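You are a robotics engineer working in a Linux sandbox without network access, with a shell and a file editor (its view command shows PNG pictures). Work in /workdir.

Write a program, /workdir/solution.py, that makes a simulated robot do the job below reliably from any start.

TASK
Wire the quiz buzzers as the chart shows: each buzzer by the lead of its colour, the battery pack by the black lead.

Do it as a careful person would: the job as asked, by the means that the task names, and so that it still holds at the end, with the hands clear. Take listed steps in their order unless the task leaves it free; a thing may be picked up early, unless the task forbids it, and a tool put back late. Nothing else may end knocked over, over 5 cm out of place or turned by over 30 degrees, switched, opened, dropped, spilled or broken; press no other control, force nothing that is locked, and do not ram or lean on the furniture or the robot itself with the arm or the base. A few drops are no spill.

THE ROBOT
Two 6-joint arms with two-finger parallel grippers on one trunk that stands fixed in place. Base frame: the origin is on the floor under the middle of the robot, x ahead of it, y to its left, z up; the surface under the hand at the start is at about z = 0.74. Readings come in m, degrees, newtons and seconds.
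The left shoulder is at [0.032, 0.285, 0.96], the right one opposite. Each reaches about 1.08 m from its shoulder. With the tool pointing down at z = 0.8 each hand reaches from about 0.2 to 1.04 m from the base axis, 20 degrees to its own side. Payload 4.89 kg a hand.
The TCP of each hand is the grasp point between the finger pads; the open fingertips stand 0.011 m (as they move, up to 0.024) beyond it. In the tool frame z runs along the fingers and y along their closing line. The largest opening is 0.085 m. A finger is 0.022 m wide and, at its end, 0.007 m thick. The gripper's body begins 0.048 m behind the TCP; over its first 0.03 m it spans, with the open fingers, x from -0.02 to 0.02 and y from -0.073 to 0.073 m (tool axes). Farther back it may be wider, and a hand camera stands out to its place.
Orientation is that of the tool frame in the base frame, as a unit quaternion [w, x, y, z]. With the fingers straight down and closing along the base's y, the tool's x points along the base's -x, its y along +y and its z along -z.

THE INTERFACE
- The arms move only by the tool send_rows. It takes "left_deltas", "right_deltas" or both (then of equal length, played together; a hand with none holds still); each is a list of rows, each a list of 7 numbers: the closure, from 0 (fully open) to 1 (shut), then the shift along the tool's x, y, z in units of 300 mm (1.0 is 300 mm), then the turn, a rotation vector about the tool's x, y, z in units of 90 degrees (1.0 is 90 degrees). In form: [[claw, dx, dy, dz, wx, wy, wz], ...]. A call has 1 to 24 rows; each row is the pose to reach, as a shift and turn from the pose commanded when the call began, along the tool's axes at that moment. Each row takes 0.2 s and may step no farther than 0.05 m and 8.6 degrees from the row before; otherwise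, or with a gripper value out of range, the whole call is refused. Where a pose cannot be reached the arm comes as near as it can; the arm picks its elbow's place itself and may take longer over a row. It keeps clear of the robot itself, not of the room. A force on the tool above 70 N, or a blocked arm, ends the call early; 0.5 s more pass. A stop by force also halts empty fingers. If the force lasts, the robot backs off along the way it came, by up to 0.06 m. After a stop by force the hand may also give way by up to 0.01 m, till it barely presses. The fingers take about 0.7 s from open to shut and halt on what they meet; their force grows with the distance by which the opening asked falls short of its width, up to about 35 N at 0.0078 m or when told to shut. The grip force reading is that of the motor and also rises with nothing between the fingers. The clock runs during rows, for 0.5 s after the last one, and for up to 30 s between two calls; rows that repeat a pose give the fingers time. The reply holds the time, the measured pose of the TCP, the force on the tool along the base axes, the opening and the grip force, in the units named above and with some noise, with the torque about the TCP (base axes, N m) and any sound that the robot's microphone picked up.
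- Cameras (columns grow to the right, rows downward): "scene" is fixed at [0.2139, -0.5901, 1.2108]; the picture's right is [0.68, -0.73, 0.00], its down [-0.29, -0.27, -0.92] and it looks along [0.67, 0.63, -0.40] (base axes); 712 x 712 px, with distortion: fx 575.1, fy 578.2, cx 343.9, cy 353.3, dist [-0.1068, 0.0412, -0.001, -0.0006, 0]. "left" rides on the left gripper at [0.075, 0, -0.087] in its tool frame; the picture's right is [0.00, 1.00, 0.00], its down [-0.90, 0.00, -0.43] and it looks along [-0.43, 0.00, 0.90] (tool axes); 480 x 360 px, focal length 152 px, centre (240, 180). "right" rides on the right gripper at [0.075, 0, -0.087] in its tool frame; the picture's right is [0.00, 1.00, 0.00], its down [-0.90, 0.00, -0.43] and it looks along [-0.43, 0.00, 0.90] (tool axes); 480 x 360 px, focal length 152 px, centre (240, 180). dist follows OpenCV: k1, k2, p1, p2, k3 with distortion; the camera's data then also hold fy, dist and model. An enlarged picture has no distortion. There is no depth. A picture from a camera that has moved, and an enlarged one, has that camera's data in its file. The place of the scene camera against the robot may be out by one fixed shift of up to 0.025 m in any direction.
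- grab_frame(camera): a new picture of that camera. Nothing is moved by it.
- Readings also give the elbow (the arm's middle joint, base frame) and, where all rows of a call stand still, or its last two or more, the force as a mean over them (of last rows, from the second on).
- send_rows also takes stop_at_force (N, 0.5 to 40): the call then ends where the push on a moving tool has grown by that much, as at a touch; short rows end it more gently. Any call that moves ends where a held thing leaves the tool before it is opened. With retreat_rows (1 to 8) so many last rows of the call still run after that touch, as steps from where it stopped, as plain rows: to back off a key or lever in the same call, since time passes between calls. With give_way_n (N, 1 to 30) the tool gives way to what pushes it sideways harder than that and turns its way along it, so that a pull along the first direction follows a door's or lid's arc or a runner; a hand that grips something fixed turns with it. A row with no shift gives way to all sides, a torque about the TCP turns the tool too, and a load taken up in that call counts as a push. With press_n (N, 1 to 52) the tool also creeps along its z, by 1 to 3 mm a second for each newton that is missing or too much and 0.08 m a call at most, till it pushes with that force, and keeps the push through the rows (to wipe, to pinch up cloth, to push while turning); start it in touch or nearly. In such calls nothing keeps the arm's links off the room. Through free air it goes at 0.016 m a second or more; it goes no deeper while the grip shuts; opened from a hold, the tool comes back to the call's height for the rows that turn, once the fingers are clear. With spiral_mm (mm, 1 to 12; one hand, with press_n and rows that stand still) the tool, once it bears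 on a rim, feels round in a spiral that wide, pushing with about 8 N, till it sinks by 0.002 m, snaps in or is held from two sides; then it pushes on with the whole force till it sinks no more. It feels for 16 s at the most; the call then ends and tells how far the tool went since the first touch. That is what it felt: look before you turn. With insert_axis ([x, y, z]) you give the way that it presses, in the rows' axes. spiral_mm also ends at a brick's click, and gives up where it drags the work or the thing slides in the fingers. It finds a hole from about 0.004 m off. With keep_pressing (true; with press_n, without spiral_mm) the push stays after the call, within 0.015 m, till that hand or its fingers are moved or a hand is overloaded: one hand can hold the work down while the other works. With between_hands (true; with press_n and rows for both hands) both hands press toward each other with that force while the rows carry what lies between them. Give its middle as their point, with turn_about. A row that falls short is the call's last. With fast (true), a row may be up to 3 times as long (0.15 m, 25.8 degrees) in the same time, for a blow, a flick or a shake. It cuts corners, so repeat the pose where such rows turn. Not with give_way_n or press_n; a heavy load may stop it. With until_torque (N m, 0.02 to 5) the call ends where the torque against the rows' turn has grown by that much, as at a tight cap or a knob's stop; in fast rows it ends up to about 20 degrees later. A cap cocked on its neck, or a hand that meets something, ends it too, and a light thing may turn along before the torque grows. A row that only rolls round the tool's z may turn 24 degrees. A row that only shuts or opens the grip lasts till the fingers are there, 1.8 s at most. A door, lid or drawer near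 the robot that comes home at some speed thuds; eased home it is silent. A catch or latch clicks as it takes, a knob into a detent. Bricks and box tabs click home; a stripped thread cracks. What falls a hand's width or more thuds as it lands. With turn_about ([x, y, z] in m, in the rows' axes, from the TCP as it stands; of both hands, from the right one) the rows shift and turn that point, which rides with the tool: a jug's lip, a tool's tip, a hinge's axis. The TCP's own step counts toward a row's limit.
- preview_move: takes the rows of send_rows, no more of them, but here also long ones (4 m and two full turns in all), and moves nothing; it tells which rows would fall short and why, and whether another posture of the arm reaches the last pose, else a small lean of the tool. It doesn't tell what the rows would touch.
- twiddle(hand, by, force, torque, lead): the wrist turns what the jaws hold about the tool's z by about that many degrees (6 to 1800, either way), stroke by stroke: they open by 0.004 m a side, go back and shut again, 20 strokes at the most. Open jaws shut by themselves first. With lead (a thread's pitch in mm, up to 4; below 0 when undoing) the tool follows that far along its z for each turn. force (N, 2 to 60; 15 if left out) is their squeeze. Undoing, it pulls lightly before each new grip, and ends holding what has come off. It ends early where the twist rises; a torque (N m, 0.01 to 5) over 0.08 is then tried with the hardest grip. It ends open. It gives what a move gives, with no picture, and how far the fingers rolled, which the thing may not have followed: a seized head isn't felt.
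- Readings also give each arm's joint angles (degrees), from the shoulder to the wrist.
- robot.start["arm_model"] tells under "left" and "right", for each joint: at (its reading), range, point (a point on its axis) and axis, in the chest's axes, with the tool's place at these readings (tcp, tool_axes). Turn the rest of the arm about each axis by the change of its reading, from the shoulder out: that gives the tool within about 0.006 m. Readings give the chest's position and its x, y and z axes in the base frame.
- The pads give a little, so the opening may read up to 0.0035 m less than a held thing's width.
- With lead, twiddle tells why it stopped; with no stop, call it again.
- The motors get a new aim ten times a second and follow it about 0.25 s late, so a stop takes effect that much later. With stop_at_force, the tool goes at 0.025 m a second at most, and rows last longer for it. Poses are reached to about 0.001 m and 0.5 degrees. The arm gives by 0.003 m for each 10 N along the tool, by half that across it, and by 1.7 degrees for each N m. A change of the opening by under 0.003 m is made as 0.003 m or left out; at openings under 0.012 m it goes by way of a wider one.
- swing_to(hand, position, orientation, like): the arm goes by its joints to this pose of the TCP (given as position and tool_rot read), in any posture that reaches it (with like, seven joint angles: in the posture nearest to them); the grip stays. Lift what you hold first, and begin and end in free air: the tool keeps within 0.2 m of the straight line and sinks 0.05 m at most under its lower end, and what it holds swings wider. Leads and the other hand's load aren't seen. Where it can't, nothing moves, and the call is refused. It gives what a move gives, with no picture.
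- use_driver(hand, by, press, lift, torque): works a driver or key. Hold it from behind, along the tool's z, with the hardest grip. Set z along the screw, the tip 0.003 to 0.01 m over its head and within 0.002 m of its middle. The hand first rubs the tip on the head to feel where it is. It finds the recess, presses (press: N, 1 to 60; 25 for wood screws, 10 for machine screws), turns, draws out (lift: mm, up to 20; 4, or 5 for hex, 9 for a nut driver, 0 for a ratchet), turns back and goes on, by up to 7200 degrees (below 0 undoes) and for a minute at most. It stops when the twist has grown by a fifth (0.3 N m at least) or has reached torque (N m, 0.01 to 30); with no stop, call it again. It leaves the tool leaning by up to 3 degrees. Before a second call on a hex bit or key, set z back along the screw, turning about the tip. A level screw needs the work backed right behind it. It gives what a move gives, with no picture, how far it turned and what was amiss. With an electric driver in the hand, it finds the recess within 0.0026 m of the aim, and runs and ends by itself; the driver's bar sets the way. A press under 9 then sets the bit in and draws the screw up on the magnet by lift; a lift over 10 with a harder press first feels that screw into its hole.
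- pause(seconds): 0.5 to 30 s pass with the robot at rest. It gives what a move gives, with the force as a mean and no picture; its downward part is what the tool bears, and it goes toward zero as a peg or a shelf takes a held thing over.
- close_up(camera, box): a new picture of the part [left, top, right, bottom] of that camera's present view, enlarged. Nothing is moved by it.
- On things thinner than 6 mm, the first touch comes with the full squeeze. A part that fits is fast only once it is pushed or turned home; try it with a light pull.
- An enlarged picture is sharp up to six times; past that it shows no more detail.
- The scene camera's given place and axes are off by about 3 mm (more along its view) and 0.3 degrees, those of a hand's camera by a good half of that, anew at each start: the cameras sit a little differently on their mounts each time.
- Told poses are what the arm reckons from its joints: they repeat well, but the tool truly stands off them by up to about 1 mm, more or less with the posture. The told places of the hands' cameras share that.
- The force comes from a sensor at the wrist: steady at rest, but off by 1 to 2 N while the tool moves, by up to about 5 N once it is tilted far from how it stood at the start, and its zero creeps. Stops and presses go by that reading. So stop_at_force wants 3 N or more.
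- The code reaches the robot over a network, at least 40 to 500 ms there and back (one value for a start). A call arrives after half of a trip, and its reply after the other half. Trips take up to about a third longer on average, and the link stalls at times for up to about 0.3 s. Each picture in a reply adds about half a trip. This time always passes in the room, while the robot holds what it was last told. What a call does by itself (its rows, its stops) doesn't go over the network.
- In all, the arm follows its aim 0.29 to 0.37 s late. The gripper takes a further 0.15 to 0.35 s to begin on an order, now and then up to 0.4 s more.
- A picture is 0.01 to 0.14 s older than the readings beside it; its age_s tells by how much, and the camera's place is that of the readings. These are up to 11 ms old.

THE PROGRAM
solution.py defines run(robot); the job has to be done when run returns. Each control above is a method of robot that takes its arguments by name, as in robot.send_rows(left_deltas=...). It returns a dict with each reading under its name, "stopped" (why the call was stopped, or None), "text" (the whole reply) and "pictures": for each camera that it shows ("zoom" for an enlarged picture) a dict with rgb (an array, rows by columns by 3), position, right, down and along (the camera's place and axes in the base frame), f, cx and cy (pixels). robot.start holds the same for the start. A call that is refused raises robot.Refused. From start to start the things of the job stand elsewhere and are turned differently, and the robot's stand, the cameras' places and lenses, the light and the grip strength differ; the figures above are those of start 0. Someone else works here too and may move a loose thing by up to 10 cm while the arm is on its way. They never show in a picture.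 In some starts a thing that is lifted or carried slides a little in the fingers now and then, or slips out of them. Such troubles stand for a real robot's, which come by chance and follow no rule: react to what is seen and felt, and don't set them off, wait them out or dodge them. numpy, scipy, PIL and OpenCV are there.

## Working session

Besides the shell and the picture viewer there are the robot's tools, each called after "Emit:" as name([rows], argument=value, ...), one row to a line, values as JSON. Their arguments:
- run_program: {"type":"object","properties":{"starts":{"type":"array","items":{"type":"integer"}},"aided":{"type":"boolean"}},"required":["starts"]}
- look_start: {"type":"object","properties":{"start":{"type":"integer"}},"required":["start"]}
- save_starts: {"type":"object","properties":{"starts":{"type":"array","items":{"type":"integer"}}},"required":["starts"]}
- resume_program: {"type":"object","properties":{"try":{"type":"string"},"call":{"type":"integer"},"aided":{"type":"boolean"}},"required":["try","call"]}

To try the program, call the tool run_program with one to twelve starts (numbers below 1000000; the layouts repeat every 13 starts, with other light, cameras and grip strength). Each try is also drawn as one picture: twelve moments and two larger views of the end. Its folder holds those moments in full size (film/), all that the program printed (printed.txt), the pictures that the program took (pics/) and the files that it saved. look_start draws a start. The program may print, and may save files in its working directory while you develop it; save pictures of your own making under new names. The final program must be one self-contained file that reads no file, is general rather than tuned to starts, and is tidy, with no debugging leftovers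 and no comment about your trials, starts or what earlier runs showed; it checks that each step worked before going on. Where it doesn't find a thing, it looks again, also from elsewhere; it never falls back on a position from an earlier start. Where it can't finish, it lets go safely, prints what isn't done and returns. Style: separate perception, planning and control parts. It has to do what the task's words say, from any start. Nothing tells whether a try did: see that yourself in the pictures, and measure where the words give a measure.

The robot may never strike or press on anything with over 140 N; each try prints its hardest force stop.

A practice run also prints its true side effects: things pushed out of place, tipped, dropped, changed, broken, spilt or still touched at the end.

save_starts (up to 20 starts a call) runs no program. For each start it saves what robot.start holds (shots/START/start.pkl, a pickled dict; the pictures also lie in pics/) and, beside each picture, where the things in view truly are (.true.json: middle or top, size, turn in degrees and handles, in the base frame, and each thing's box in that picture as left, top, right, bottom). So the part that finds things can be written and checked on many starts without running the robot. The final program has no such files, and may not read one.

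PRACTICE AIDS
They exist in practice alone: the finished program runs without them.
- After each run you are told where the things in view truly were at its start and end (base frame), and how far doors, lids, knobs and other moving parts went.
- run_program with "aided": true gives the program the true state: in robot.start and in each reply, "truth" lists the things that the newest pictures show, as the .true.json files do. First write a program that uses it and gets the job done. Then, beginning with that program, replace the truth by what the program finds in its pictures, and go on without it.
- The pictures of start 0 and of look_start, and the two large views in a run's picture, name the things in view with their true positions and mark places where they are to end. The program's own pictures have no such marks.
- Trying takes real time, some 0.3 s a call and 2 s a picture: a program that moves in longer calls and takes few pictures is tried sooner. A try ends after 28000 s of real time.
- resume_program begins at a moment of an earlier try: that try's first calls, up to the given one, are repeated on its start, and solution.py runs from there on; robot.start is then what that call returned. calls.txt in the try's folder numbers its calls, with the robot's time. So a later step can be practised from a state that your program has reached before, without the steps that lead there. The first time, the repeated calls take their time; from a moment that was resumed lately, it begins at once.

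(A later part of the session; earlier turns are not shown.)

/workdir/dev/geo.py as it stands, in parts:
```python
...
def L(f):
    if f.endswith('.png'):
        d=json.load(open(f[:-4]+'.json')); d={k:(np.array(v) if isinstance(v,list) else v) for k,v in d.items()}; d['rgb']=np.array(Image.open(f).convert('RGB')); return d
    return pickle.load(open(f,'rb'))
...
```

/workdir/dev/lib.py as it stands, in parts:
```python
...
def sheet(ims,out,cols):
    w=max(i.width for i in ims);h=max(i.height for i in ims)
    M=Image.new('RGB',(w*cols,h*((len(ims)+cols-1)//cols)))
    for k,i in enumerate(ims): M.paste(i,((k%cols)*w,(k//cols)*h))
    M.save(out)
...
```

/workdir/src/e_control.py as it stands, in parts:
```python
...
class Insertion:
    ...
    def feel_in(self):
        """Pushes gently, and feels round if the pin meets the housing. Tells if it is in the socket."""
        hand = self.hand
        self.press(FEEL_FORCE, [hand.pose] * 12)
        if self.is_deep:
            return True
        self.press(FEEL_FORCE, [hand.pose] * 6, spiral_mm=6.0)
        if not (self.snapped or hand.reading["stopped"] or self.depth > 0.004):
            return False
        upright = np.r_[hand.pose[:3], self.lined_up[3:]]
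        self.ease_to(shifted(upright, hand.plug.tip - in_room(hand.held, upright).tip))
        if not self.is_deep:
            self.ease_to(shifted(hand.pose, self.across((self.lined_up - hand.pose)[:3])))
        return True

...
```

Emit:
run_program(starts=[14,15,16,20,22,23,24,25,26,30])

```text
start 14: the program ran to its end; ended at 1218 s after 391 calls; force stops 0; side effects: none; picture: runs/014_start14/film.png
truly, at the start (base frame, m): black lead middle [0.971, 0.427, 0.743]; black plug middle [0.838, 0.505, 0.748], turned 87.0 degrees; black plug middle [0.832, 0.361, 0.748], turned 87.0 degrees; red lead middle [0.902, 0.209, 0.743]; red plug middle [0.804, 0.191, 0.748], turned 87.0 degrees; red plug middle [0.799, 0.103, 0.748], turned 87.0 degrees; yellow lead middle [0.965, -0.125, 0.743]; yellow plug middle [0.822, -0.111, 0.748], turned 100.0 degrees; yellow plug middle [0.834, -0.184, 0.748], turned 99.0 degrees; green lead middle [0.964, -0.28, 0.744]; green plug middle [0.825, -0.242, 0.748], turned 89.0 degrees; green plug middle [0.824, -0.308, 0.748], turned 87.0 degrees; blue lead middle [0.92, -0.361, 0.743]; blue plug middle [0.776, -0.369, 0.748], turned 102.0 degrees; blue plug middle [0.8, -0.44, 0.748], turned 110.0 degrees
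truly, at the end (base frame, m): black lead middle [0.66, 0.264, 0.772]; black plug middle [0.675, 0.435, 0.78], turned 90.0 degrees; black plug middle [0.85, 0.142, 0.78], turned -90.0 degrees; red lead middle [0.683, 0.167, 0.763]; red plug middle [0.685, 0.33, 0.78], turned 90.0 degrees; red plug middle [0.86, 0.046, 0.78], turned -90.0 degrees; yellow lead middle [0.676, 0.067, 0.756]; yellow plug middle [0.86, -0.042, 0.78], turned -90.0 degrees; yellow plug middle [0.685, 0.23, 0.78], turned -90.0 degrees; green lead middle [0.668, 0.006, 0.765]; green plug middle [0.86, 0.09, 0.78], turned -90.0 degrees; green plug middle [0.685, -0.13, 0.78], turned 90.0 degrees; blue lead middle [0.666, -0.082, 0.767]; blue plug middle [0.86, 0.002, 0.78], turned 90.0 degrees; blue plug middle [0.685, -0.23, 0.78], turned 90.0 degrees

start 15: the program ran to its end; ended at 1142 s after 400 calls; force stops 0; side effects: none; picture: runs/014_start15/film.png
truly, at the start (base frame, m): black lead middle [1.003, 0.461, 0.743]; black plug middle [0.864, 0.526, 0.748], turned 93.0 degrees; black plug middle [0.871, 0.382, 0.748], turned 93.0 degrees; red lead middle [0.937, 0.215, 0.743]; red plug middle [0.83, 0.234, 0.748], turned 75.0 degrees; red plug middle [0.807, 0.149, 0.748], turned 75.0 degrees; yellow lead middle [0.885, -0.138, 0.744]; yellow plug middle [0.795, -0.03, 0.748], turned 95.0 degrees; yellow plug middle [0.801, -0.103, 0.748], turned 95.0 degrees; green lead middle [1.007, -0.219, 0.743]; green plug middle [0.871, -0.172, 0.748], turned 86.0 degrees; green plug middle [0.865, -0.246, 0.748], turned 86.0 degrees; blue lead middle [0.956, -0.365, 0.743]; blue plug middle [0.814, -0.341, 0.748], turned 95.0 degrees; blue plug middle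 [0.82, -0.414, 0.748], turned 95.0 degrees
truly, at the end (base frame, m): black lead middle [0.66, 0.264, 0.772]; black plug middle [0.675, 0.435, 0.78], turned 90.0 degrees; black plug middle [0.85, 0.142, 0.78], turned -90.0 degrees; red lead middle [0.688, 0.163, 0.761]; red plug middle [0.685, 0.33, 0.78], turned 90.0 degrees; red plug middle [0.86, 0.046, 0.78], turned -90.0 degrees; yellow lead middle [0.687, 0.075, 0.761]; yellow plug middle [0.86, -0.042, 0.78], turned 90.0 degrees; yellow plug middle [0.685, 0.23, 0.78], turned -90.0 degrees; green lead middle [0.669, 0.004, 0.767]; green plug middle [0.86, 0.09, 0.78], turned -90.0 degrees; green plug middle [0.685, -0.13, 0.78], turned 90.0 degrees; blue lead middle [0.668, -0.089, 0.769]; blue plug middle [0.86, 0.002, 0.78], turned -90.0 degrees; blue plug middle [0.685, -0.23, 0.78], turned 90.0 degrees

start 16: the program ran to its end; ended at 998 s after 343 calls; force stops 0; side effects: none; picture: runs/014_start16/film.png
truly, at the start (base frame, m): black lead middle [0.954, 0.39, 0.743]; black plug middle [0.84, 0.493, 0.748], turned 76.0 degrees; black plug middle [0.805, 0.353, 0.748], turned 76.0 degrees; red lead middle [0.94, 0.238, 0.743]; red plug middle [0.801, 0.261, 0.748], turned 91.0 degrees; red plug middle [0.803, 0.173, 0.748], turned 91.0 degrees; yellow lead middle [1.031, -0.158, 0.743]; yellow plug middle [0.908, -0.117, 0.748], turned 78.0 degrees; yellow plug middle [0.893, -0.19, 0.748], turned 78.0 degrees; green lead middle [0.972, -0.259, 0.743]; green plug middle [0.829, -0.239, 0.748], turned 97.0 degrees; green plug middle [0.838, -0.313, 0.748], turned 97.0 degrees; blue lead middle [0.877, -0.389, 0.743]; blue plug middle [0.732, -0.381, 0.748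], turned 102.0 degrees; blue plug middle [0.747, -0.454, 0.748], turned 102.0 degrees
truly, at the end (base frame, m): black lead middle [0.66, 0.264, 0.772]; black plug middle [0.675, 0.435, 0.78], turned 90.0 degrees; black plug middle [0.849, 0.142, 0.779], turned -90.0 degrees; red lead middle [0.679, 0.168, 0.764]; red plug middle [0.685, 0.33, 0.78], turned 90.0 degrees; red plug middle [0.86, 0.046, 0.78], turned -90.0 degrees; yellow lead middle [0.678, 0.062, 0.756]; yellow plug middle [0.86, -0.042, 0.78], turned -90.0 degrees; yellow plug middle [0.685, 0.23, 0.78], turned -90.0 degrees; green lead middle [0.668, 0.006, 0.765]; green plug middle [0.86, 0.09, 0.78], turned -90.0 degrees; green plug middle [0.685, -0.13, 0.78], turned 90.0 degrees; blue lead middle [0.668, -0.088, 0.768]; blue plug middle [0.86, 0.002, 0.78], turned -90.0 degrees; blue plug middle [0.685, -0.23, 0.78], turned 90.0 degrees

start 20: the program ran to its end; ended at 1167 s after 399 calls; force stops 0; side effects: none; picture: runs/014_start20/film.png
truly, at the start (base frame, m): black lead middle [0.996, 0.485, 0.743]; black plug middle [0.843, 0.503, 0.748], turned 111.0 degrees; black plug middle [0.895, 0.368, 0.748], turned 111.0 degrees; red lead middle [0.936, 0.219, 0.743]; red plug middle [0.825, 0.235, 0.748], turned 77.0 degrees; red plug middle [0.805, 0.149, 0.748], turned 77.0 degrees; yellow lead middle [0.98, -0.22, 0.744]; yellow plug middle [0.875, -0.118, 0.748], turned 63.0 degrees; yellow plug middle [0.855, -0.167, 0.748], turned 48.0 degrees; green lead middle [0.952, -0.28, 0.744]; green plug middle [0.808, -0.243, 0.748], turned 89.0 degrees; green plug middle [0.818, -0.314, 0.748], turned 87.0 degrees; blue lead middle [0.975, -0.403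, 0.743]; blue plug middle [0.835, -0.366, 0.748], turned 90.0 degrees; blue plug middle [0.835, -0.44, 0.748], turned 90.0 degrees
truly, at the end (base frame, m): black lead middle [0.659, 0.26, 0.776]; black plug middle [0.675, 0.435, 0.78], turned 90.0 degrees; black plug middle [0.849, 0.142, 0.781], turned 90.0 degrees; red lead middle [0.682, 0.166, 0.764]; red plug middle [0.685, 0.33, 0.78], turned 90.0 degrees; red plug middle [0.86, 0.046, 0.78], turned -90.0 degrees; yellow lead middle [0.677, 0.071, 0.754]; yellow plug middle [0.86, -0.042, 0.78], turned -90.0 degrees; yellow plug middle [0.685, 0.23, 0.78], turned -90.0 degrees; green lead middle [0.669, 0.004, 0.764]; green plug middle [0.86, 0.09, 0.78], turned -90.0 degrees; green plug middle [0.685, -0.13, 0.78], turned 90.0 degrees; blue lead middle [0.668, -0.089, 0.768]; blue plug middle [0.86, 0.002, 0.78], turned -90.0 degrees; blue plug middle [0.685, -0.23, 0.78], turned 90.0 degrees

start 22: the program ran to its end; ended at 1122 s after 345 calls; force stops 0; side effects: none; picture: runs/014_start22/film.png
truly, at the start (base frame, m): black lead middle [0.993, 0.46, 0.743]; black plug middle [0.844, 0.497, 0.748], turned 104.0 degrees; black plug middle [0.878, 0.357, 0.748], turned 104.0 degrees; red lead middle [0.982, 0.218, 0.743]; red plug middle [0.862, 0.295, 0.748], turned 70.0 degrees; red plug middle [0.831, 0.213, 0.748], turned 70.0 degrees; yellow lead middle [0.968, -0.119, 0.743]; yellow plug middle [0.823, -0.119, 0.748], turned 108.0 degrees; yellow plug middle [0.845, -0.19, 0.748], turned 108.0 degrees; green lead middle [1.0, -0.284, 0.743]; green plug middle [0.862, -0.241, 0.748], turned 88.0 degrees; green plug middle [0.859, -0.315, 0.748], turned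 88.0 degrees; blue lead middle [0.877, -0.368, 0.743]; blue plug middle [0.734, -0.353, 0.748], turned 99.0 degrees; blue plug middle [0.745, -0.426, 0.748], turned 99.0 degrees
truly, at the end (base frame, m): black lead middle [0.661, 0.264, 0.772]; black plug middle [0.675, 0.435, 0.78], turned 90.0 degrees; black plug middle [0.85, 0.142, 0.78], turned -90.0 degrees; red lead middle [0.677, 0.164, 0.764]; red plug middle [0.685, 0.33, 0.78], turned 90.0 degrees; red plug middle [0.86, 0.046, 0.78], turned -90.0 degrees; yellow lead middle [0.677, 0.072, 0.755]; yellow plug middle [0.86, -0.042, 0.78], turned -90.0 degrees; yellow plug middle [0.685, 0.23, 0.78], turned -90.0 degrees; green lead middle [0.668, 0.006, 0.765]; green plug middle [0.86, 0.09, 0.78], turned -90.0 degrees; green plug middle [0.685, -0.13, 0.78], turned 90.0 degrees; blue lead middle [0.668, -0.088, 0.768]; blue plug middle [0.86, 0.002, 0.78], turned -90.0 degrees; blue plug middle [0.685, -0.23, 0.78], turned 90.0 degrees

start 23: the program ran to its end; ended at 1250 s after 410 calls; force stops 0; side effects: none; picture: runs/014_start23/film.png
truly, at the start (base frame, m): black lead middle [1.024, 0.526, 0.743]; black plug middle [0.87, 0.523, 0.748], turned 119.0 degrees; black plug middle [0.941, 0.397, 0.748], turned 119.0 degrees; red lead middle [1.04, 0.272, 0.743]; red plug middle [0.946, 0.324, 0.748], turned 84.0 degrees; red plug middle [0.937, 0.237, 0.748], turned 84.0 degrees; yellow lead middle [1.009, -0.209, 0.743]; yellow plug middle [0.906, -0.108, 0.748], turned 60.0 degrees; yellow plug middle [0.869, -0.172, 0.748], turned 60.0 degrees; green lead middle [0.983, -0.216, 0.745]; green plug middle [0.838, -0.235, 0.748], turned 112.0 degrees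; green plug middle [0.871, -0.303, 0.748], turned 110.0 degrees; blue lead middle [0.856, -0.358, 0.743]; blue plug middle [0.712, -0.328, 0.748], turned 97.0 degrees; blue plug middle [0.721, -0.402, 0.748], turned 97.0 degrees
truly, at the end (base frame, m): black lead middle [0.66, 0.264, 0.779]; black plug middle [0.675, 0.435, 0.78], turned 90.0 degrees; black plug middle [0.85, 0.142, 0.78], turned -90.0 degrees; red lead middle [0.692, 0.189, 0.78]; red plug middle [0.685, 0.33, 0.78], turned 90.0 degrees; red plug middle [0.86, 0.046, 0.78], turned -90.0 degrees; yellow lead middle [0.676, 0.068, 0.755]; yellow plug middle [0.86, -0.042, 0.78], turned -90.0 degrees; yellow plug middle [0.685, 0.23, 0.78], turned -90.0 degrees; green lead middle [0.668, 0.015, 0.764]; green plug middle [0.86, 0.09, 0.78], turned 90.0 degrees; green plug middle [0.685, -0.13, 0.78], turned -97.0 degrees; blue lead middle [0.668, -0.086, 0.769]; blue plug middle [0.86, 0.002, 0.78], turned -90.0 degrees; blue plug middle [0.685, -0.23, 0.78], turned 90.0 degrees

start 24: the program ran to its end; ended at 1035 s after 356 calls; force stops 0; side effects: none; picture: runs/014_start24/film.png
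truly, at the start (base frame, m): black lead middle [1.019, 0.389, 0.743]; black plug middle [0.866, 0.4, 0.748], turned 114.0 degrees; black plug middle [0.924, 0.268, 0.748], turned 114.0 degrees; red lead middle [0.927, 0.246, 0.743]; red plug middle [0.829, 0.246, 0.748], turned 70.0 degrees; red plug middle [0.799, 0.163, 0.748], turned 70.0 degrees; yellow lead middle [0.9, -0.037, 0.782]; yellow plug middle [0.807, -0.055, 0.748], turned 100.0 degrees; yellow plug middle [0.82, -0.128, 0.748], turned 100.0 degrees; green lead middle [0.949, -0.178, 0.743]; green plug middle [0.807, -0.206, 0.748], turned 116.0 degrees; green plug middle [0.839, -0.272, 0.748], turned 116.0 degrees; blue lead middle [0.927, -0.386, 0.743]; blue plug middle [0.794, -0.329, 0.748], turned 82.0 degrees; blue plug middle [0.784, -0.403, 0.748], turned 82.0 degrees
truly, at the end (base frame, m): black lead middle [0.661, 0.264, 0.771]; black plug middle [0.674, 0.435, 0.779], turned 90.0 degrees; black plug middle [0.85, 0.142, 0.78], turned -90.0 degrees; red lead middle [0.684, 0.169, 0.762]; red plug middle [0.685, 0.33, 0.78], turned 90.0 degrees; red plug middle [0.86, 0.046, 0.78], turned -90.0 degrees; yellow lead middle [0.683, 0.061, 0.756]; yellow plug middle [0.86, -0.042, 0.78], turned -90.0 degrees; yellow plug middle [0.685, 0.23, 0.78], turned -90.0 degrees; green lead middle [0.669, 0.006, 0.764]; green plug middle [0.86, 0.09, 0.78], turned -90.0 degrees; green plug middle [0.685, -0.13, 0.78], turned 90.0 degrees; blue lead middle [0.67, -0.091, 0.768]; blue plug middle [0.86, 0.002, 0.78], turned -90.0 degrees; blue plug middle [0.685, -0.23, 0.78], turned 90.0 degrees

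start 25: the program ran to its end; ended at 1335 s after 422 calls; force stops 0; side effects: none; picture: runs/014_start25/film.png
truly, at the start (base frame, m): black lead middle [1.026, 0.404, 0.743]; black plug middle [0.872, 0.398, 0.748], turned 120.0 degrees; black plug middle [0.945, 0.274, 0.748], turned 120.0 degrees; red lead middle [0.984, 0.244, 0.743]; red plug middle [0.846, 0.297, 0.748], turned 87.0 degrees; red plug middle [0.84, 0.209, 0.748], turned 86.0 degrees; yellow lead middle [0.971, -0.126, 0.743]; yellow plug middle [0.829, -0.103, 0.748], turned 96.0 degrees; yellow plug middle [0.836, -0.176, 0.748], turned 96.0 degrees; green lead middle [0.982, -0.297, 0.743]; green plug middle [0.855, -0.228, 0.748], turned 76.0 degrees; green plug middle [0.838, -0.3, 0.748], turned 76.0 degrees; blue lead middle [0.899, -0.379, 0.743]; blue plug middle [0.757, -0.349, 0.748], turned 93.0 degrees; blue plug middle [0.761, -0.423, 0.748], turned 93.0 degrees
truly, at the end (base frame, m): black lead middle [0.66, 0.26, 0.772]; black plug middle [0.85, 0.142, 0.78], turned -90.0 degrees; black plug middle [0.675, 0.435, 0.78], turned -90.0 degrees; red lead middle [0.675, 0.161, 0.757]; red plug middle [0.86, 0.046, 0.78], turned -90.0 degrees; red plug middle [0.685, 0.33, 0.78], turned -90.0 degrees; yellow lead middle [0.677, 0.068, 0.754]; yellow plug middle [0.86, -0.042, 0.78], turned -90.0 degrees; yellow plug middle [0.685, 0.23, 0.78], turned -90.0 degrees; green lead middle [0.668, 0.006, 0.765]; green plug middle [0.86, 0.09, 0.78], turned -90.0 degrees; green plug middle [0.685, -0.13, 0.78], turned 90.0 degrees; blue lead middle [0.668, -0.088, 0.768]; blue plug middle [0.86, 0.002, 0.78], turned -90.0 degrees; blue plug middle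 [0.685, -0.23, 0.78], turned 90.0 degrees

start 26: the program ran to its end; ended at 1076 s after 377 calls; force stops 0; side effects: none; picture: runs/014_start26/film.png
truly, at the start (base frame, m): black lead middle [1.006, 0.385, 0.744]; black plug middle [0.852, 0.388, 0.748], turned 117.0 degrees; black plug middle [0.919, 0.26, 0.748], turned 116.0 degrees; red lead middle [0.975, 0.279, 0.743]; red plug middle [0.833, 0.316, 0.748], turned 93.0 degrees; red plug middle [0.837, 0.228, 0.748], turned 93.0 degrees; yellow lead middle [0.872, -0.139, 0.744]; yellow plug middle [0.808, -0.005, 0.748], turned 51.0 degrees; yellow plug middle [0.761, -0.063, 0.748], turned 51.0 degrees; green lead middle [1.033, -0.242, 0.744]; green plug middle [0.894, -0.248, 0.748], turned 108.0 degrees; green plug middle [0.917, -0.318, 0.748], turned 108.0 degrees; blue lead middle [0.906, -0.257, 0.743]; blue plug middle [0.765, -0.287, 0.748], turned 117.0 degrees; blue plug middle [0.799, -0.353, 0.748], turned 117.0 degrees
truly, at the end (base frame, m): black lead middle [0.661, 0.264, 0.772]; black plug middle [0.675, 0.435, 0.78], turned 90.0 degrees; black plug middle [0.85, 0.142, 0.78], turned -90.0 degrees; red lead middle [0.682, 0.173, 0.767]; red plug middle [0.685, 0.33, 0.78], turned 90.0 degrees; red plug middle [0.86, 0.046, 0.78], turned -90.0 degrees; yellow lead middle [0.675, 0.072, 0.756]; yellow plug middle [0.86, -0.042, 0.78], turned -90.0 degrees; yellow plug middle [0.685, 0.23, 0.78], turned -90.0 degrees; green lead middle [0.666, -0.003, 0.766]; green plug middle [0.86, 0.09, 0.78], turned -90.0 degrees; green plug middle [0.685, -0.13, 0.78], turned 90.0 degrees; blue lead middle [0.665, -0.082, 0.763]; blue plug middle [0.685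, -0.23, 0.78], turned -90.0 degrees; blue plug middle [0.86, 0.002, 0.78], turned -90.0 degrees

start 30: the program ran to its end; ended at 1155 s after 381 calls; force stops 0; side effects: none; picture: runs/014_start30/film.png
truly, at the start (base frame, m): black lead middle [0.992, 0.489, 0.743]; black plug middle [0.848, 0.542, 0.748], turned 98.0 degrees; black plug middle [0.868, 0.399, 0.748], turned 98.0 degrees; red lead middle [0.916, 0.215, 0.743]; red plug middle [0.805, 0.216, 0.748], turned 83.0 degrees; red plug middle [0.794, 0.128, 0.748], turned 83.0 degrees; yellow lead middle [0.9, -0.043, 0.782]; yellow plug middle [0.816, -0.082, 0.748], turned 108.0 degrees; yellow plug middle [0.839, -0.153, 0.748], turned 108.0 degrees; green lead middle [1.022, -0.219, 0.743]; green plug middle [0.882, -0.251, 0.748], turned 118.0 degrees; green plug middle [0.916, -0.316, 0.748], turned 118.0 degrees; blue lead middle [0.918, -0.371, 0.743]; blue plug middle [0.773, -0.381, 0.748], turned 112.0 degrees; blue plug middle [0.8, -0.45, 0.748], turned 112.0 degrees
truly, at the end (base frame, m): black lead middle [0.66, 0.264, 0.773]; black plug middle [0.675, 0.435, 0.78], turned 90.0 degrees; black plug middle [0.849, 0.142, 0.781], turned -90.0 degrees; red lead middle [0.683, 0.165, 0.763]; red plug middle [0.685, 0.33, 0.78], turned 90.0 degrees; red plug middle [0.86, 0.046, 0.78], turned -90.0 degrees; yellow lead middle [0.684, 0.063, 0.753]; yellow plug middle [0.86, -0.042, 0.78], turned -90.0 degrees; yellow plug middle [0.685, 0.23, 0.78], turned -90.0 degrees; green lead middle [0.669, 0.005, 0.765]; green plug middle [0.86, 0.09, 0.78], turned -90.0 degrees; green plug middle [0.685, -0.13, 0.78], turned 90.0 degrees; blue lead middle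 [0.668, -0.088, 0.767]; blue plug middle [0.86, 0.002, 0.78], turned -90.0 degrees; blue plug middle [0.685, -0.23, 0.78], turned 90.0 degrees
```

```bash
cd /workdir; dev/sm 014_start14 014_start15 014_start16 014_start20 014_start22 014_start23 014_start24 014_start25 014_start26 014_start30 | cut -c1-260; grep -h REFUSED runs/014*/log.txt | head -5; cat runs/014*/printed.txt | head
```

```text
== 014_start14
39 t75 yellow: T46 f P! p T79 f P! p
96 t264 red: T102 f S f P! p T136 f S f P! p
157 t459 green: T164 f P! p T195 f P! p
212 t627 black: T219 f S f S f S f f P! p T265 f S f f P! p
284 t889 blue: T291 <307 plug cannot be put in from this grasp> LAY_DOWN T319 f P! p T351 f P! p INSPECT END t1218
== 014_start15
41 t70 yellow: T48 <65 plug cannot be put in from this grasp> LAY_DOWN T77 f P P! p T105 f P! p
124 t357 red: T130 f S f P! p T164 <169 fingers did not close on the plug alone> T177 f S f P! p
198 t570 black: T214 f S f f P! p T246 f S f P! p
264 t773 green: T271 f S f P! p T306 f P! p
322 t943 blue: T328 f P! p T359 f P! p INSPECT END t1142
== 014_start16
40 t73 yellow: T47 f S f P! p T80 f P! p
97 t273 red: T103 f P! p T133 f P! p
150 t439 green: T157 f P! p T187 f P! p
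206 t608 black: T213 f P! p T243 f P! p
260 t778 blue: T267 f S f P! p T302 f P! p INSPECT END t998
== 014_start20
36 t52 yellow: T43 f P! p T76 f P! p
93 t227 red: T99 f P! p T129 f S f P! p
150 t396 black: T156 f S f S f S <190 pin does not find the socket> LAY_DOWN T201 f S f S f S f f P P P P! p T248 f P! p
264 t816 green: T271 f P! p T301 f P! p
319 t974 blue: T325 f P! p T358 f P! p INSPECT END t1167
== 014_start22
39 t81 yellow: T46 f S f P! p T79 f P! p
96 t297 red: T102 f S f P! p T135 f P! p
152 t482 black: T158 f S f S f f P! p T197 f S f f P! p
215 t721 green: T222 f S f P! p T254 f P! p
270 t910 blue: T276 f P! p T305 f P! p INSPECT END t1121
== 014_start23
41 t74 yellow: T48 f S f P P! p T84 f P! p
102 t276 red: T108 f S f P! p T141 f P! p
158 t466 green: <169 plug cannot be grasped> DRAW_OUT <192 plug cannot be grasped> DRAW_OUT T215 f S f P! p T252 f P! p
272 t840 black: T279 f S f P! p T311 f S f P! p
329 t1038 blue: T336 f S f P! p T370 f P! p INSPECT END t1250
== 014_start24
40 t76 yellow: T47 f P! p T78 f S f P! p
96 t265 red: T102 f S f P! p T137 f P! p
159 t455 green: T166 f P! p T198 f P! p
215 t625 black: T226 f P! p T255 f S f f P! p
275 t819 blue: T282 f P! p T315 f P! p INSPECT END t1035
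== 014_start25
41 t78 yellow: T48 f S f P! p <82 plug cannot be grasped> DRAW_OUT T100 f P! p
116 t340 red: T126 [138 thud] f S f P P P! p T162 f S f P P! p
181 t557 green: T188 f S f P P P! p T225 f P! p
243 t755 black: T250 f S f f P! p T280 f S f S f S <307 pin does not find the socket> LAY_DOWN T318 f S f f P! p
337 t1093 blue: T344 f S f P P P! p T381 f P! p INSPECT END t1335
== 014_start26
44 t83 yellow: T51 f S f P! p T86 f P! p
103 t279 red: T109 f P! p T139 f P! p
155 t445 green: T162 f S f P P! p T198 f P! p
215 t633 black: T240 f P! p T270 f P! p
286 t832 blue: T297 f S f P P P! p T335 f P! p INSPECT END t1076
== 014_start30
39 t73 yellow: T46 <62 plug cannot be put in from this grasp> LAY_DOWN T75 f P P! p T108 f P! p
125 t377 red: T131 f S f P! p T164 f S f P! p
186 t569 black: T198 f S f P! p T229 f S f f P! p
247 t781 green: T254 f P! p T283 f P! p
301 t948 blue: T307 f P P! p T340 f P! p INSPECT END t1155
```

View /workdir/runs/014_start23/film.png

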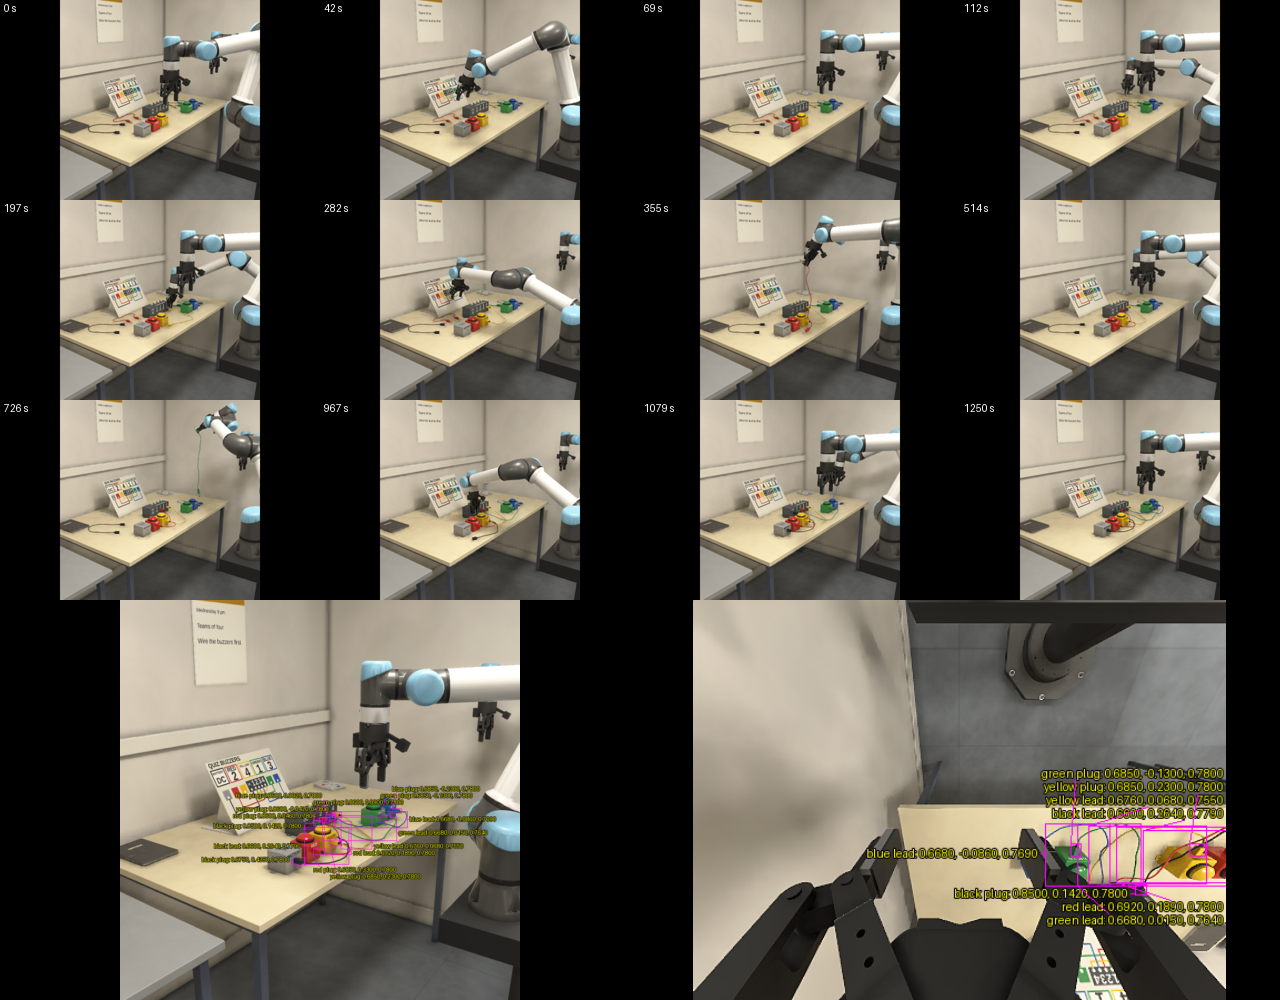

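```bash
cd /workdir && f(){ dev/lg $1 $2 $3 210 | grep 'TAKE\|find_socket\|press_n\|PLUG_IN\|plug_in_f\|SETBACK' | sed 's/ T \[[^]]*\]//; s/{press_n: /{/; s/ w 0.01[0-9]*//; s/spiral_mm/sp/' | cut -c1-170; echo; }; f 014_start20 156 240; f 014_start25 280 307; f 014_start22 158 186
```

```text
[156] TAKE (left, black[895.9 369.5 748. ]h-158.5p-0.0, G[902.2 374.8 769.7][-159.   10.    7.]w34)
[170] PLUG_IN (unit socket DC[865.4 144.1 780. ])
[172] find_socket -> unit socket DC[863.1 144.2 780. ] 
[174]  l 12 {11.0} [0.8343, 0.1422, 0.8019] F [-8.9, 1.5, 0.8] A [-0.1  9.6  0.4] 
[175]  l 6 {11.0, sp: 6.0} [0.8358, 0.1419, 0.8037] F [-9.5, -3.8, 2.0] A [ 1.6  9.5 -1.2] went: [0.0018, -0.0006, 0.0018]
[178] find_socket -> unit socket DC[863.4 144.2 780. ] 
[181]  l 12 {11.0} [0.8317, 0.1416, 0.7938] F [-12.3, 1.8, 1.6] A [ 0.3  9.2 -0.1] 
[182]  l 6 {11.0, sp: 6.0} [0.8313, 0.1354, 0.7925] F [-7.6, -0.2, 1.2] A [-0.   9.9 -0.3] went: [-0.0003, -0.006, -0.0012]
[185] find_socket -> unit socket DC[863.2 144.1 780. ] 
[188]  l 12 {11.0} [0.8319, 0.1413, 0.8106] F [-12.0, 1.8, 1.0] A [0.1 8.9 0.1] 
[189]  l 6 {11.0, sp: 6.0} [0.8359, 0.1431, 0.8043] F [-8.0, 0.9, 1.0] A [-0.2  9.4 -1.6] went: [0.0041, 0.0015, -0.0061]
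[190] SETBACK the pin does not find the socket
[201] TAKE (left, black[717.8  88.3 748. ]h-50.6p-0.0, G[712.6  94.6 771.8][-51.  10.   0.]w34)
[213] PLUG_IN (unit socket DC[865.4 144.1 780. ])
[215] find_socket -> unit socket DC[863.5 144.2 780. ] 
[218]  l 12 {11.0} [0.8274, 0.1418, 0.8031] F [-10.5, 1.0, -2.7] A [ 0.1  9.4 -0. ] 
[219]  l 6 {11.0, sp: 6.0} [0.8302, 0.1426, 0.8051] F [-11.9, 0.7, 8.7] A [ 0.  10.4 -1. ] went: [0.0027, 0.0008, 0.0018]
[222] find_socket -> unit socket DC[863.6 144.3 780. ] 
[225]  l 12 {11.0} [0.8264, 0.1416, 0.7957] F [-12.3, 1.1, 2.1] A [ 0.1  9.4 -0.1] 
[226]  l 6 {11.0, sp: 6.0} [0.8266, 0.1356, 0.7943] F [-9.6, -0.3, 1.9] A [ 0.1  9.4 -0.4] went: [0.0, -0.0061, -0.0013]
[229] find_socket -> unit socket DC[863.4 144.3 780. ] 
[232]  l 12 {11.0} [0.8265, 0.1422, 0.8115] F [-10.8, -0.4, 0.5] A [0.  9.2 0.3] 
[233]  l 6 {11.0, sp: 6.0} [0.8306, 0.1426, 0.8077] F [-1.7, -0.8, -1.4] A [ 0.8  8.2 -2.8] went: [0.0042, 0.0008, -0.004] | stop 6: sank
[234]  l 14 {11.0} [0.8301, 0.142, 0.8071] F [-10.0, 0.1, 0.3] A [-0.3  9.4  0. ] 
[235]  l 14 {11.0} [0.83, 0.142, 0.8068] F [-11.6, 0.8, 5.7] A [-0.3  9.8  0. ] 
[236]  l 10 {26.0} [0.8317, 0.1419, 0.8068] F [-23.1, 2.7, 7.8] A [-0.2  9.1  0.1] 
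[237]  l 10 {26.0} [0.832, 0.1419, 0.807] F [-26.0, 1.9, 5.3] A [-0.3  8.7  0.1] 
[238]  l 22 {26.0} [0.8349, 0.1423, 0.8065] F [-26.1, 1.7, 4.1] A [-0.5  8.7 -0.1] 
[239]  l 22 {26.0} [0.8377, 0.1423, 0.8044] F [-26.0, 0.0, -1.6] A [-0.2  8.6  0.1] heard: snap
[240]  l 5 {18.2} [0.8376, 0.1424, 0.8043] F [-16.4, -0.7, -2.7] A [-0.2  8.8 -0.1] 

[280] TAKE (left, black[628.8 444.7 748. ]h77.9p0.0, G[627.2 437.4 768. ][78. 10.  0.]w34)
[287] PLUG_IN (battery[691.  433.9 780. ])
[289] find_socket -> battery[688.8 433.7 780. ] 
[292]  l 12 {11.0} [0.6609, 0.435, 0.7999] F [-8.9, 0.2, 0.7] A [-0.3  9.8  0.5] 
[293]  l 6 {11.0, sp: 6.0} [0.6624, 0.4364, 0.7999] F [-7.5, 7.5, -1.9] A [-1.2  9.1 -2.7] went: [0.0016, 0.0015, 0.0003]
[296] find_socket -> battery[688.3 433.5 780. ] 
[298]  l 12 {11.0} [0.6575, 0.4345, 0.792] F [-11.4, 0.0, 0.4] A [-0.1  9.4  0.2] 
[299]  l 6 {11.0, sp: 6.0} [0.6618, 0.4355, 0.7994] F [-8.4, -8.4, 3.0] A [-1.  10.3  0.4] went: [0.0043, 0.0011, 0.0071]
[302] find_socket -> battery[688.3 433.9 780. ] 
[305]  l 12 {11.0} [0.6577, 0.4353, 0.8088] F [-10.6, 0.6, 0.2] A [-0.4  9.5 -0.1] 
[306]  l 6 {11.0, sp: 6.0} [0.6573, 0.4288, 0.8077] F [-8.7, 0.3, 1.1] A [-0.4  9.8 -0.1] went: [-0.0001, -0.0064, -0.0011]
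[307] SETBACK the pin does not find the socket

[158] TAKE (left, black[881.3 356.8 748. ]h-166.5p-0.0, G[890.  358.9 767. ][-166.    3.    0.]w34)
[172] PLUG_IN (unit socket DC[867.6 142.7 780. ])
[174] find_socket -> unit socket DC[867.9 141.6 780. ] 
[177]  l 12 {11.0} [0.8334, 0.1419, 0.7993] F [-11.0, 0.6, 0.5] A [0.2 2.5 0.3] 
[178]  l 6 {11.0, sp: 6.0} [0.8343, 0.1411, 0.7994] F [-8.9, 5.1, 0.8] A [0.4 2.6 1.4] went: [0.0009, -0.0007, 0.0004]
[181] find_socket -> unit socket DC[867.7 141.9 780. ] 
[184]  l 12 {11.0} [0.8295, 0.1415, 0.7915] F [-10.9, 1.6, 0.4] A [0.  2.2 0.2] 
[185]  l 6 {11.0, sp: 6.0} [0.8345, 0.1425, 0.7996] F [-1.7, 1.1, -1.0] A [-1.   1.9  0.5] went: [0.0052, 0.0009, 0.008] | stop 6: sank
[186]  l 14 {11.0} [0.8345, 0.1421, 0.7993] F [-11.4, 3.7, 1.2] A [-0.3  2.5  0.4] 
```

```bash
cd /workdir && python3 - <<'E'
import sys,glob,re; sys.path.insert(0,'/workdir/dev')
from lib import *
ims=[]
for D in (20,25,22,14,16):
    lines=open(f'runs/014_start{D}/log.txt').read().splitlines(); col=None; first=False
    for k,l in enumerate(lines):
        m=re.search(r'TAKE \((\w+), (\w+)\[',l)
        if m: col=m[2]; first=True
        if col=='black' and 'find_socket' in l and first:
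            first=False; n=int(l[1:].split()[0]); p=L(f'runs/014_start{D}/z{n:03d}.pkl')
            im=Image.fromarray(p['rgb']).crop((140,0,340,300)); ImageDraw.Draw(im).text((3,3),f'{D}:{n}',fill=(255,0,255)); ims.append(im)
sheet(ims,'tmp/a.png',6)
E
```

```text
(no output)
```

View /workdir/tmp/a.png

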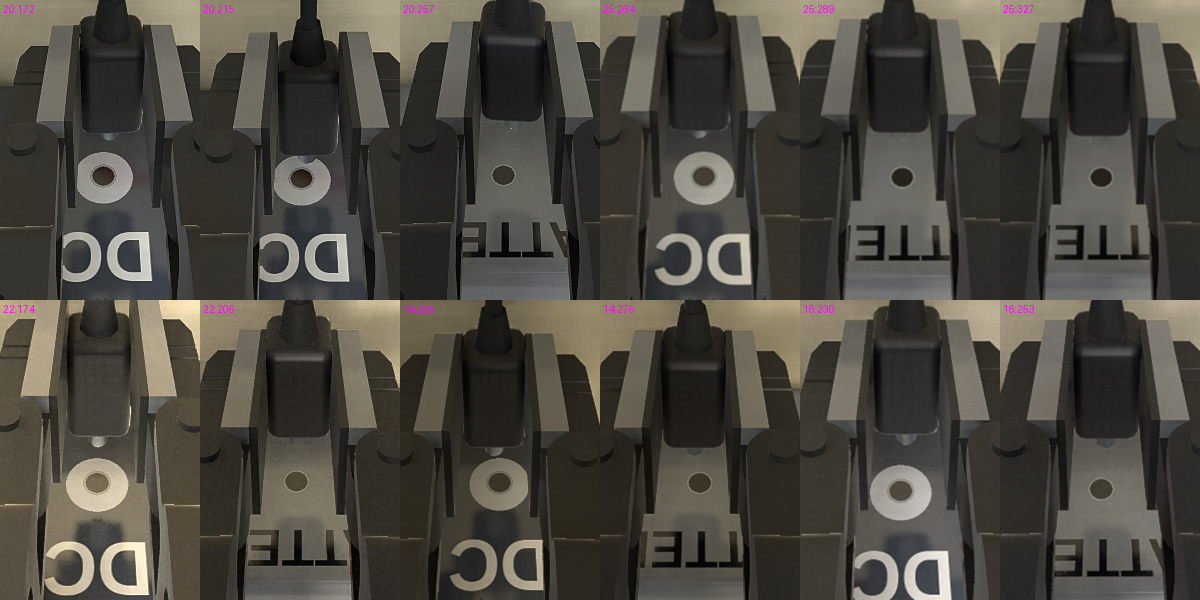

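```bash
cd /workdir && python3 - <<'E'
import re,glob,numpy as np
rows=[]
for D in sorted(glob.glob('runs/01[234]_*')):
    L=open(D+'/log.txt').read().splitlines(); col=None
    for k,l in enumerate(L):
        m=re.search(r'TAKE \(\w+, (\w+)\[',l)
        if m: col=m[1]
        if 'spiral' in l and ' rows ' in l:
            pos=lambda s:np.array(eval(re.search(r'(\[[^\[]*\]) F',s)[1]))
            prev=[x for x in L[:k] if ' rows ' in x][-1]; w=(pos(l)-pos(prev))*1000
            res=next(x for x in L[k:] if 'feel_in' in x); ok='True' in res
            home=next((x for x in L[k:] if 'push_home' in x),'') if ok else ''
            rows.append((ok,'stop' if 'stopped' in l else '',col[:3],round(w[0],1),round(np.hypot(w[1],w[2]),1),'home' if 'True' in home else 'jam' if home else ''))
print('NOT entered:',[(r[2],float(r[3]),float(r[4])) for r in rows if not r[0]])
print('entered w/o stop:',[(r[2],float(r[3]),float(r[4]),r[5]) for r in rows if r[0] and not r[1]])
print(len(rows))
E
for a in "014_start14 291 319" "014_start15 48 66" "014_start30 46 63" "014_start25 126 150" "014_start15 164 177"; do set -- $a; echo == $1; dev/lg $1 $2 $3 170 | grep 'TAKE\|plug_in_f\|SETBACK\|thud\|PLUG_IN\|plug_offset'; done; dev/lg 014_start15 168 169 150; dev/lg 014_start25 134 140 150
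```

```text
NOT entered: [('yel', -0.2, 6.2), ('red', -0.2, 5.6), ('red', 0.9, 6.3), ('red', 1.8, 6.0), ('red', 0.0, 6.1), ('red', -0.4, 6.7), ('red', 1.1, 5.8), ('bla', 0.8, 1.4), ('bla', 4.5, 8.4), ('bla', 1.5, 1.8), ('bla', -0.4, 6.3), ('bla', 4.0, 6.6), ('bla', 2.8, 2.2), ('bla', 0.2, 6.2), ('bla', 0.9, 0.8), ('bla', 1.5, 1.4), ('bla', 4.3, 7.5), ('bla', -0.4, 6.6)]
entered w/o stop: [('yel', 4.9, 7.3, 'jam'), ('red', 2.8, 3.3, 'home'), ('red', 0.4, 1.9, 'jam'), ('red', 1.0, 4.2, 'jam'), ('red', 1.1, 0.7, 'home'), ('blu', 4.7, 2.1, 'home'), ('bla', 1.7, 0.8, 'home'), ('yel', 4.8, 0.9, 'home'), ('red', 6.2, 2.5, 'home'), ('bla', 1.9, 2.8, 'home'), ('red', 6.8, 1.1, 'home'), ('bla', 1.6, 1.9, 'home')]
107
== 014_start14
[291] TAKE (right, blue[ 787.2 -366.9  748. ]h-167.7p-0.0, G[ 794.5 -365.3  768. ][-168.   10.    0.]w34)
[305] PLUG_IN (unit socket 3[868.3   1.1 780. ])
[307] plug_offset -> [-0.0004  0.0011] 
[307] plug_in_fingers -> blue[801.    2.4 779.8]h0.0p9.1 
[307] SETBACK the plug cannot be put in from this grasp
[319] TAKE (left, blue[741.8   6.5 748. ]h1.3p0.0, G[733.6   6.3 771.8][ 1. 10.  0.]w34)
== 014_start15
[48] TAKE (right, yellow[805.6 -28.9 748. ]h-174.8p-0.0, G[814.8 -28.1 767.3][-175.   -5.    0.]w34)
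[63] PLUG_IN (unit socket 4[865.2 -43.2 780. ])
[65] plug_offset -> [-0.0005  0.001 ] 
[65] plug_in_fingers -> yellow[795.1 -41.5 778.3]h0.1p4.8 
[65] SETBACK the plug cannot be put in from this grasp
== 014_start30
[46] TAKE (right, yellow[823.6 -79.4 748. ]h-161.8p-0.0, G[832.6 -76.7 767.3][-153.   -5.    0.]w34)
[60] PLUG_IN (unit socket 4[864.3 -42.6 780. ])
[62] plug_offset -> [0.001  0.0004] 
[62] plug_in_fingers -> yellow[794.6 -41.5 778.1]h-0.3p3.0 
[62] SETBACK the plug cannot be put in from this grasp
== 014_start25
[126] TAKE (left, red[856. 295. 748.]h175.2p0.0, G[864.  297.  769.7][175.  10.   7.]w34)
[138]  l 24  [0.65, 0.2675, 1.1863] F [-0.3, -1.4, -2.0] w 0.016 heard: thud
[140] PLUG_IN (unit socket 2[865.   44.6 780. ])
[142] plug_offset -> [-0.0011 -0.0011] 
[142] plug_in_fingers -> red[797.1  44.5 779.6]h0.0p4.9 
[144] plug_offset -> [-0.0001 -0.0012] 
[144] plug_in_fingers -> red[798.1  43.4 780.2]h-0.5p0.0 
== 014_start15
[164] TAKE (left, red[638.7 291.9 759.8]h103.3p-7.4, G[639.8 287.4 774.8][103.   3.   0.]w23)
[169] SETBACK the fingers did not close on the plug alone
[177] TAKE (left, red[638.6 291.8 759.2]h106.3p-6.8, G[639.4 288.9 774.1][106.  -4.   0.]w28)
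[168]  l 4 g6 [0.6395, 0.288, 0.7749] F [0.2, 0.0, 0.8] w 0.0238 
[169]  l 3  [0.6395, 0.288, 0.7749] F [0.4, -0.2, 1.0] w 0.0205 
[169] SETBACK the fingers did not close on the plug alone
[134]  l 24 g6 [0.8731, 0.3028, 0.9459] F [0.0, -0.2, -1.9] w 0.016 
[135]  l 11 g6 [0.8733, 0.3027, 0.975] F [0.0, -0.6, -1.4] w 0.016 
[136]  l 19 g6 [0.8738, 0.3023, 1.3952] F [0.1, -2.3, -3.4] w 0.016 
[137]  l 12 g6 [0.6502, 0.3689, 1.3947] F [0.3, -1.8, -3.3] w 0.016 
[138]  l 24  [0.65, 0.2675, 1.1863] F [-0.3, -1.4, -2.0] w 0.016 heard: thud
[139]  l 24  [0.647, 0.0648, 1.0186] F [0.1, -1.0, -2.4] w 0.016 
[140]  l 20  [0.7892, 0.0452, 0.8739] F [-0.7, -0.9, -0.9] w 0.016 
[140] PLUG_IN (unit socket 2[865.   44.6 780. ])
```

```bash
cd /workdir && dev/lg 014_start23 158 216 150 | grep 'measure_plug\|choose_grasp\|SETBACK\|DRAW\|TAKE\|w 0.00'; dev/lg 014_start25 74 101 150 | grep 'measure_plug\|choose_grasp\|SETBACK\|DRAW\|TAKE\|w 0.00'; python3 - <<'E'
import sys,glob,re; sys.path.insert(0,'/workdir/dev')
from lib import *
ims=[]
def add(D,lo,hi,pick):
    fs=[f for f in sorted(glob.glob(f'runs/014_start{D}/z*.pkl')) if lo<=int(f[-7:-4])<=hi]
    for i in pick:
        p=L(fs[i]); im=Image.fromarray(p['rgb']).rotate(180); ImageDraw.Draw(im).text((3,3),f'{D}:{fs[i][-7:-4]}',fill=(255,0,255)); ims.append(im)
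add(23,158,169,[0,-1]); add(23,182,192,[0,-1]); add(23,204,215,[0]); add(25,74,82,[-1])
sheet(ims,'tmp/a.png',3)
E
```

```text
[165] measure_plug -> green[ 842.7 -220.5  748. ]h-143.7p-0.0 
[165] choose_grasp -> None cpu3.7
[165] choose_grasp -> None cpu3.4
[169] measure_plug -> green[ 866.7 -232.4  748. ]h-118.4p-0.0 
[169] choose_grasp -> None cpu3.9
[169] choose_grasp -> None cpu3.6
[169] choose_grasp -> None cpu3.6
[169] choose_grasp -> None cpu3.5
[169] choose_grasp -> None cpu3.4
[169] choose_grasp -> None cpu3.8
[169] SETBACK its plug cannot be grasped
[169] DRAW_OUT (green)
[176]  r 3  [0.9005, -0.1833, 0.7648] F [0.0, -1.0, -0.3] w 0.0033 
[177]  r 8 g9 [0.9, -0.1838, 0.8747] F [0.0, -0.6, -0.5] w 0.0033 
[178]  r 12 g6 [0.7397, -0.0193, 0.8836] F [0.6, -0.6, -0.4] w 0.0033 
[179]  r 8 g6 [0.7388, 0.069, 0.7768] F [-0.3, -1.2, 0.2] w 0.0033 
[188] measure_plug -> green[696.2  16.9 748. ]h-116.8p-0.0 
[188] choose_grasp -> None cpu3.4
[188] choose_grasp -> None cpu3.5
[192] measure_plug -> green[720.   12.9 748. ]h-97.4p-0.0 
[192] choose_grasp -> None cpu3.7
[192] choose_grasp -> None cpu3.5
[192] choose_grasp -> None cpu3.2
[192] choose_grasp -> None cpu2.5
[192] choose_grasp -> None cpu3.1
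[192] choose_grasp -> None cpu2.9
[192] SETBACK its plug cannot be grasped
[192] DRAW_OUT (green)
[200]  l 3  [0.7338, 0.0697, 0.7654] F [-0.7, 0.1, -0.4] w 0.0033 
[201]  l 8 g9 [0.7331, 0.0696, 0.8745] F [-0.7, -0.5, -1.5] w 0.0033 
[202]  l 6 g6 [0.7387, -0.0201, 0.8844] F [-0.6, -0.2, -1.1] w 0.0033 
[203]  l 8 g6 [0.7387, 0.0676, 0.7765] F [-0.7, -0.8, -0.4] w 0.0033 
[211] measure_plug -> green[723.4  13.2 748. ]h-93.5p-0.0 
[211] choose_grasp -> None cpu2.6
[211] choose_grasp -> None cpu2.6
[215] measure_plug -> green[694.3  20.  754.5]h-124.6p9.5 
[215] choose_grasp -> G[689.5  29.5 777.1][-121.   13.   22.]w23 cpu6.8
[215] TAKE (left, green[694.3  20.  754.5]h-124.6p9.5, G[689.5  29.5 777.1][-121.   13.   22.]w23)
[82] measure_plug -> yellow[658.7 213.1 748. ]h80.2p0.0 
[82] choose_grasp -> None cpu1.1
[82] choose_grasp -> None cpu1.2
[82] choose_grasp -> None cpu1.2
[82] choose_grasp -> None cpu1.4
[82] SETBACK its plug cannot be grasped
[82] DRAW_OUT (yellow)
[89]  l 3  [0.6506, 0.1712, 0.7644] F [-0.9, -0.3, -0.2] w 0.0023 
[90]  l 8 g9 [0.6506, 0.1714, 0.8748] F [-0.4, -0.3, -0.1] w 0.0023 
[91]  l 11 g6 [0.7363, -0.0209, 0.8757] F [-0.4, -0.1, -0.6] w 0.0023 
[92]  l 7 g6 [0.7363, 0.0498, 0.7764] F [-0.4, -0.3, -0.3] w 0.0023 
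[100] measure_plug -> yellow[754.3  93.8 748. ]h51.8p0.0 
[100] choose_grasp -> G[749.6  87.9 768. ][52. 10.  0.]w34 
[100] TAKE (left, yellow[754.3  93.8 748. ]h51.8p0.0, G[749.6  87.9 768. ][52. 10.  0.]w34)
```

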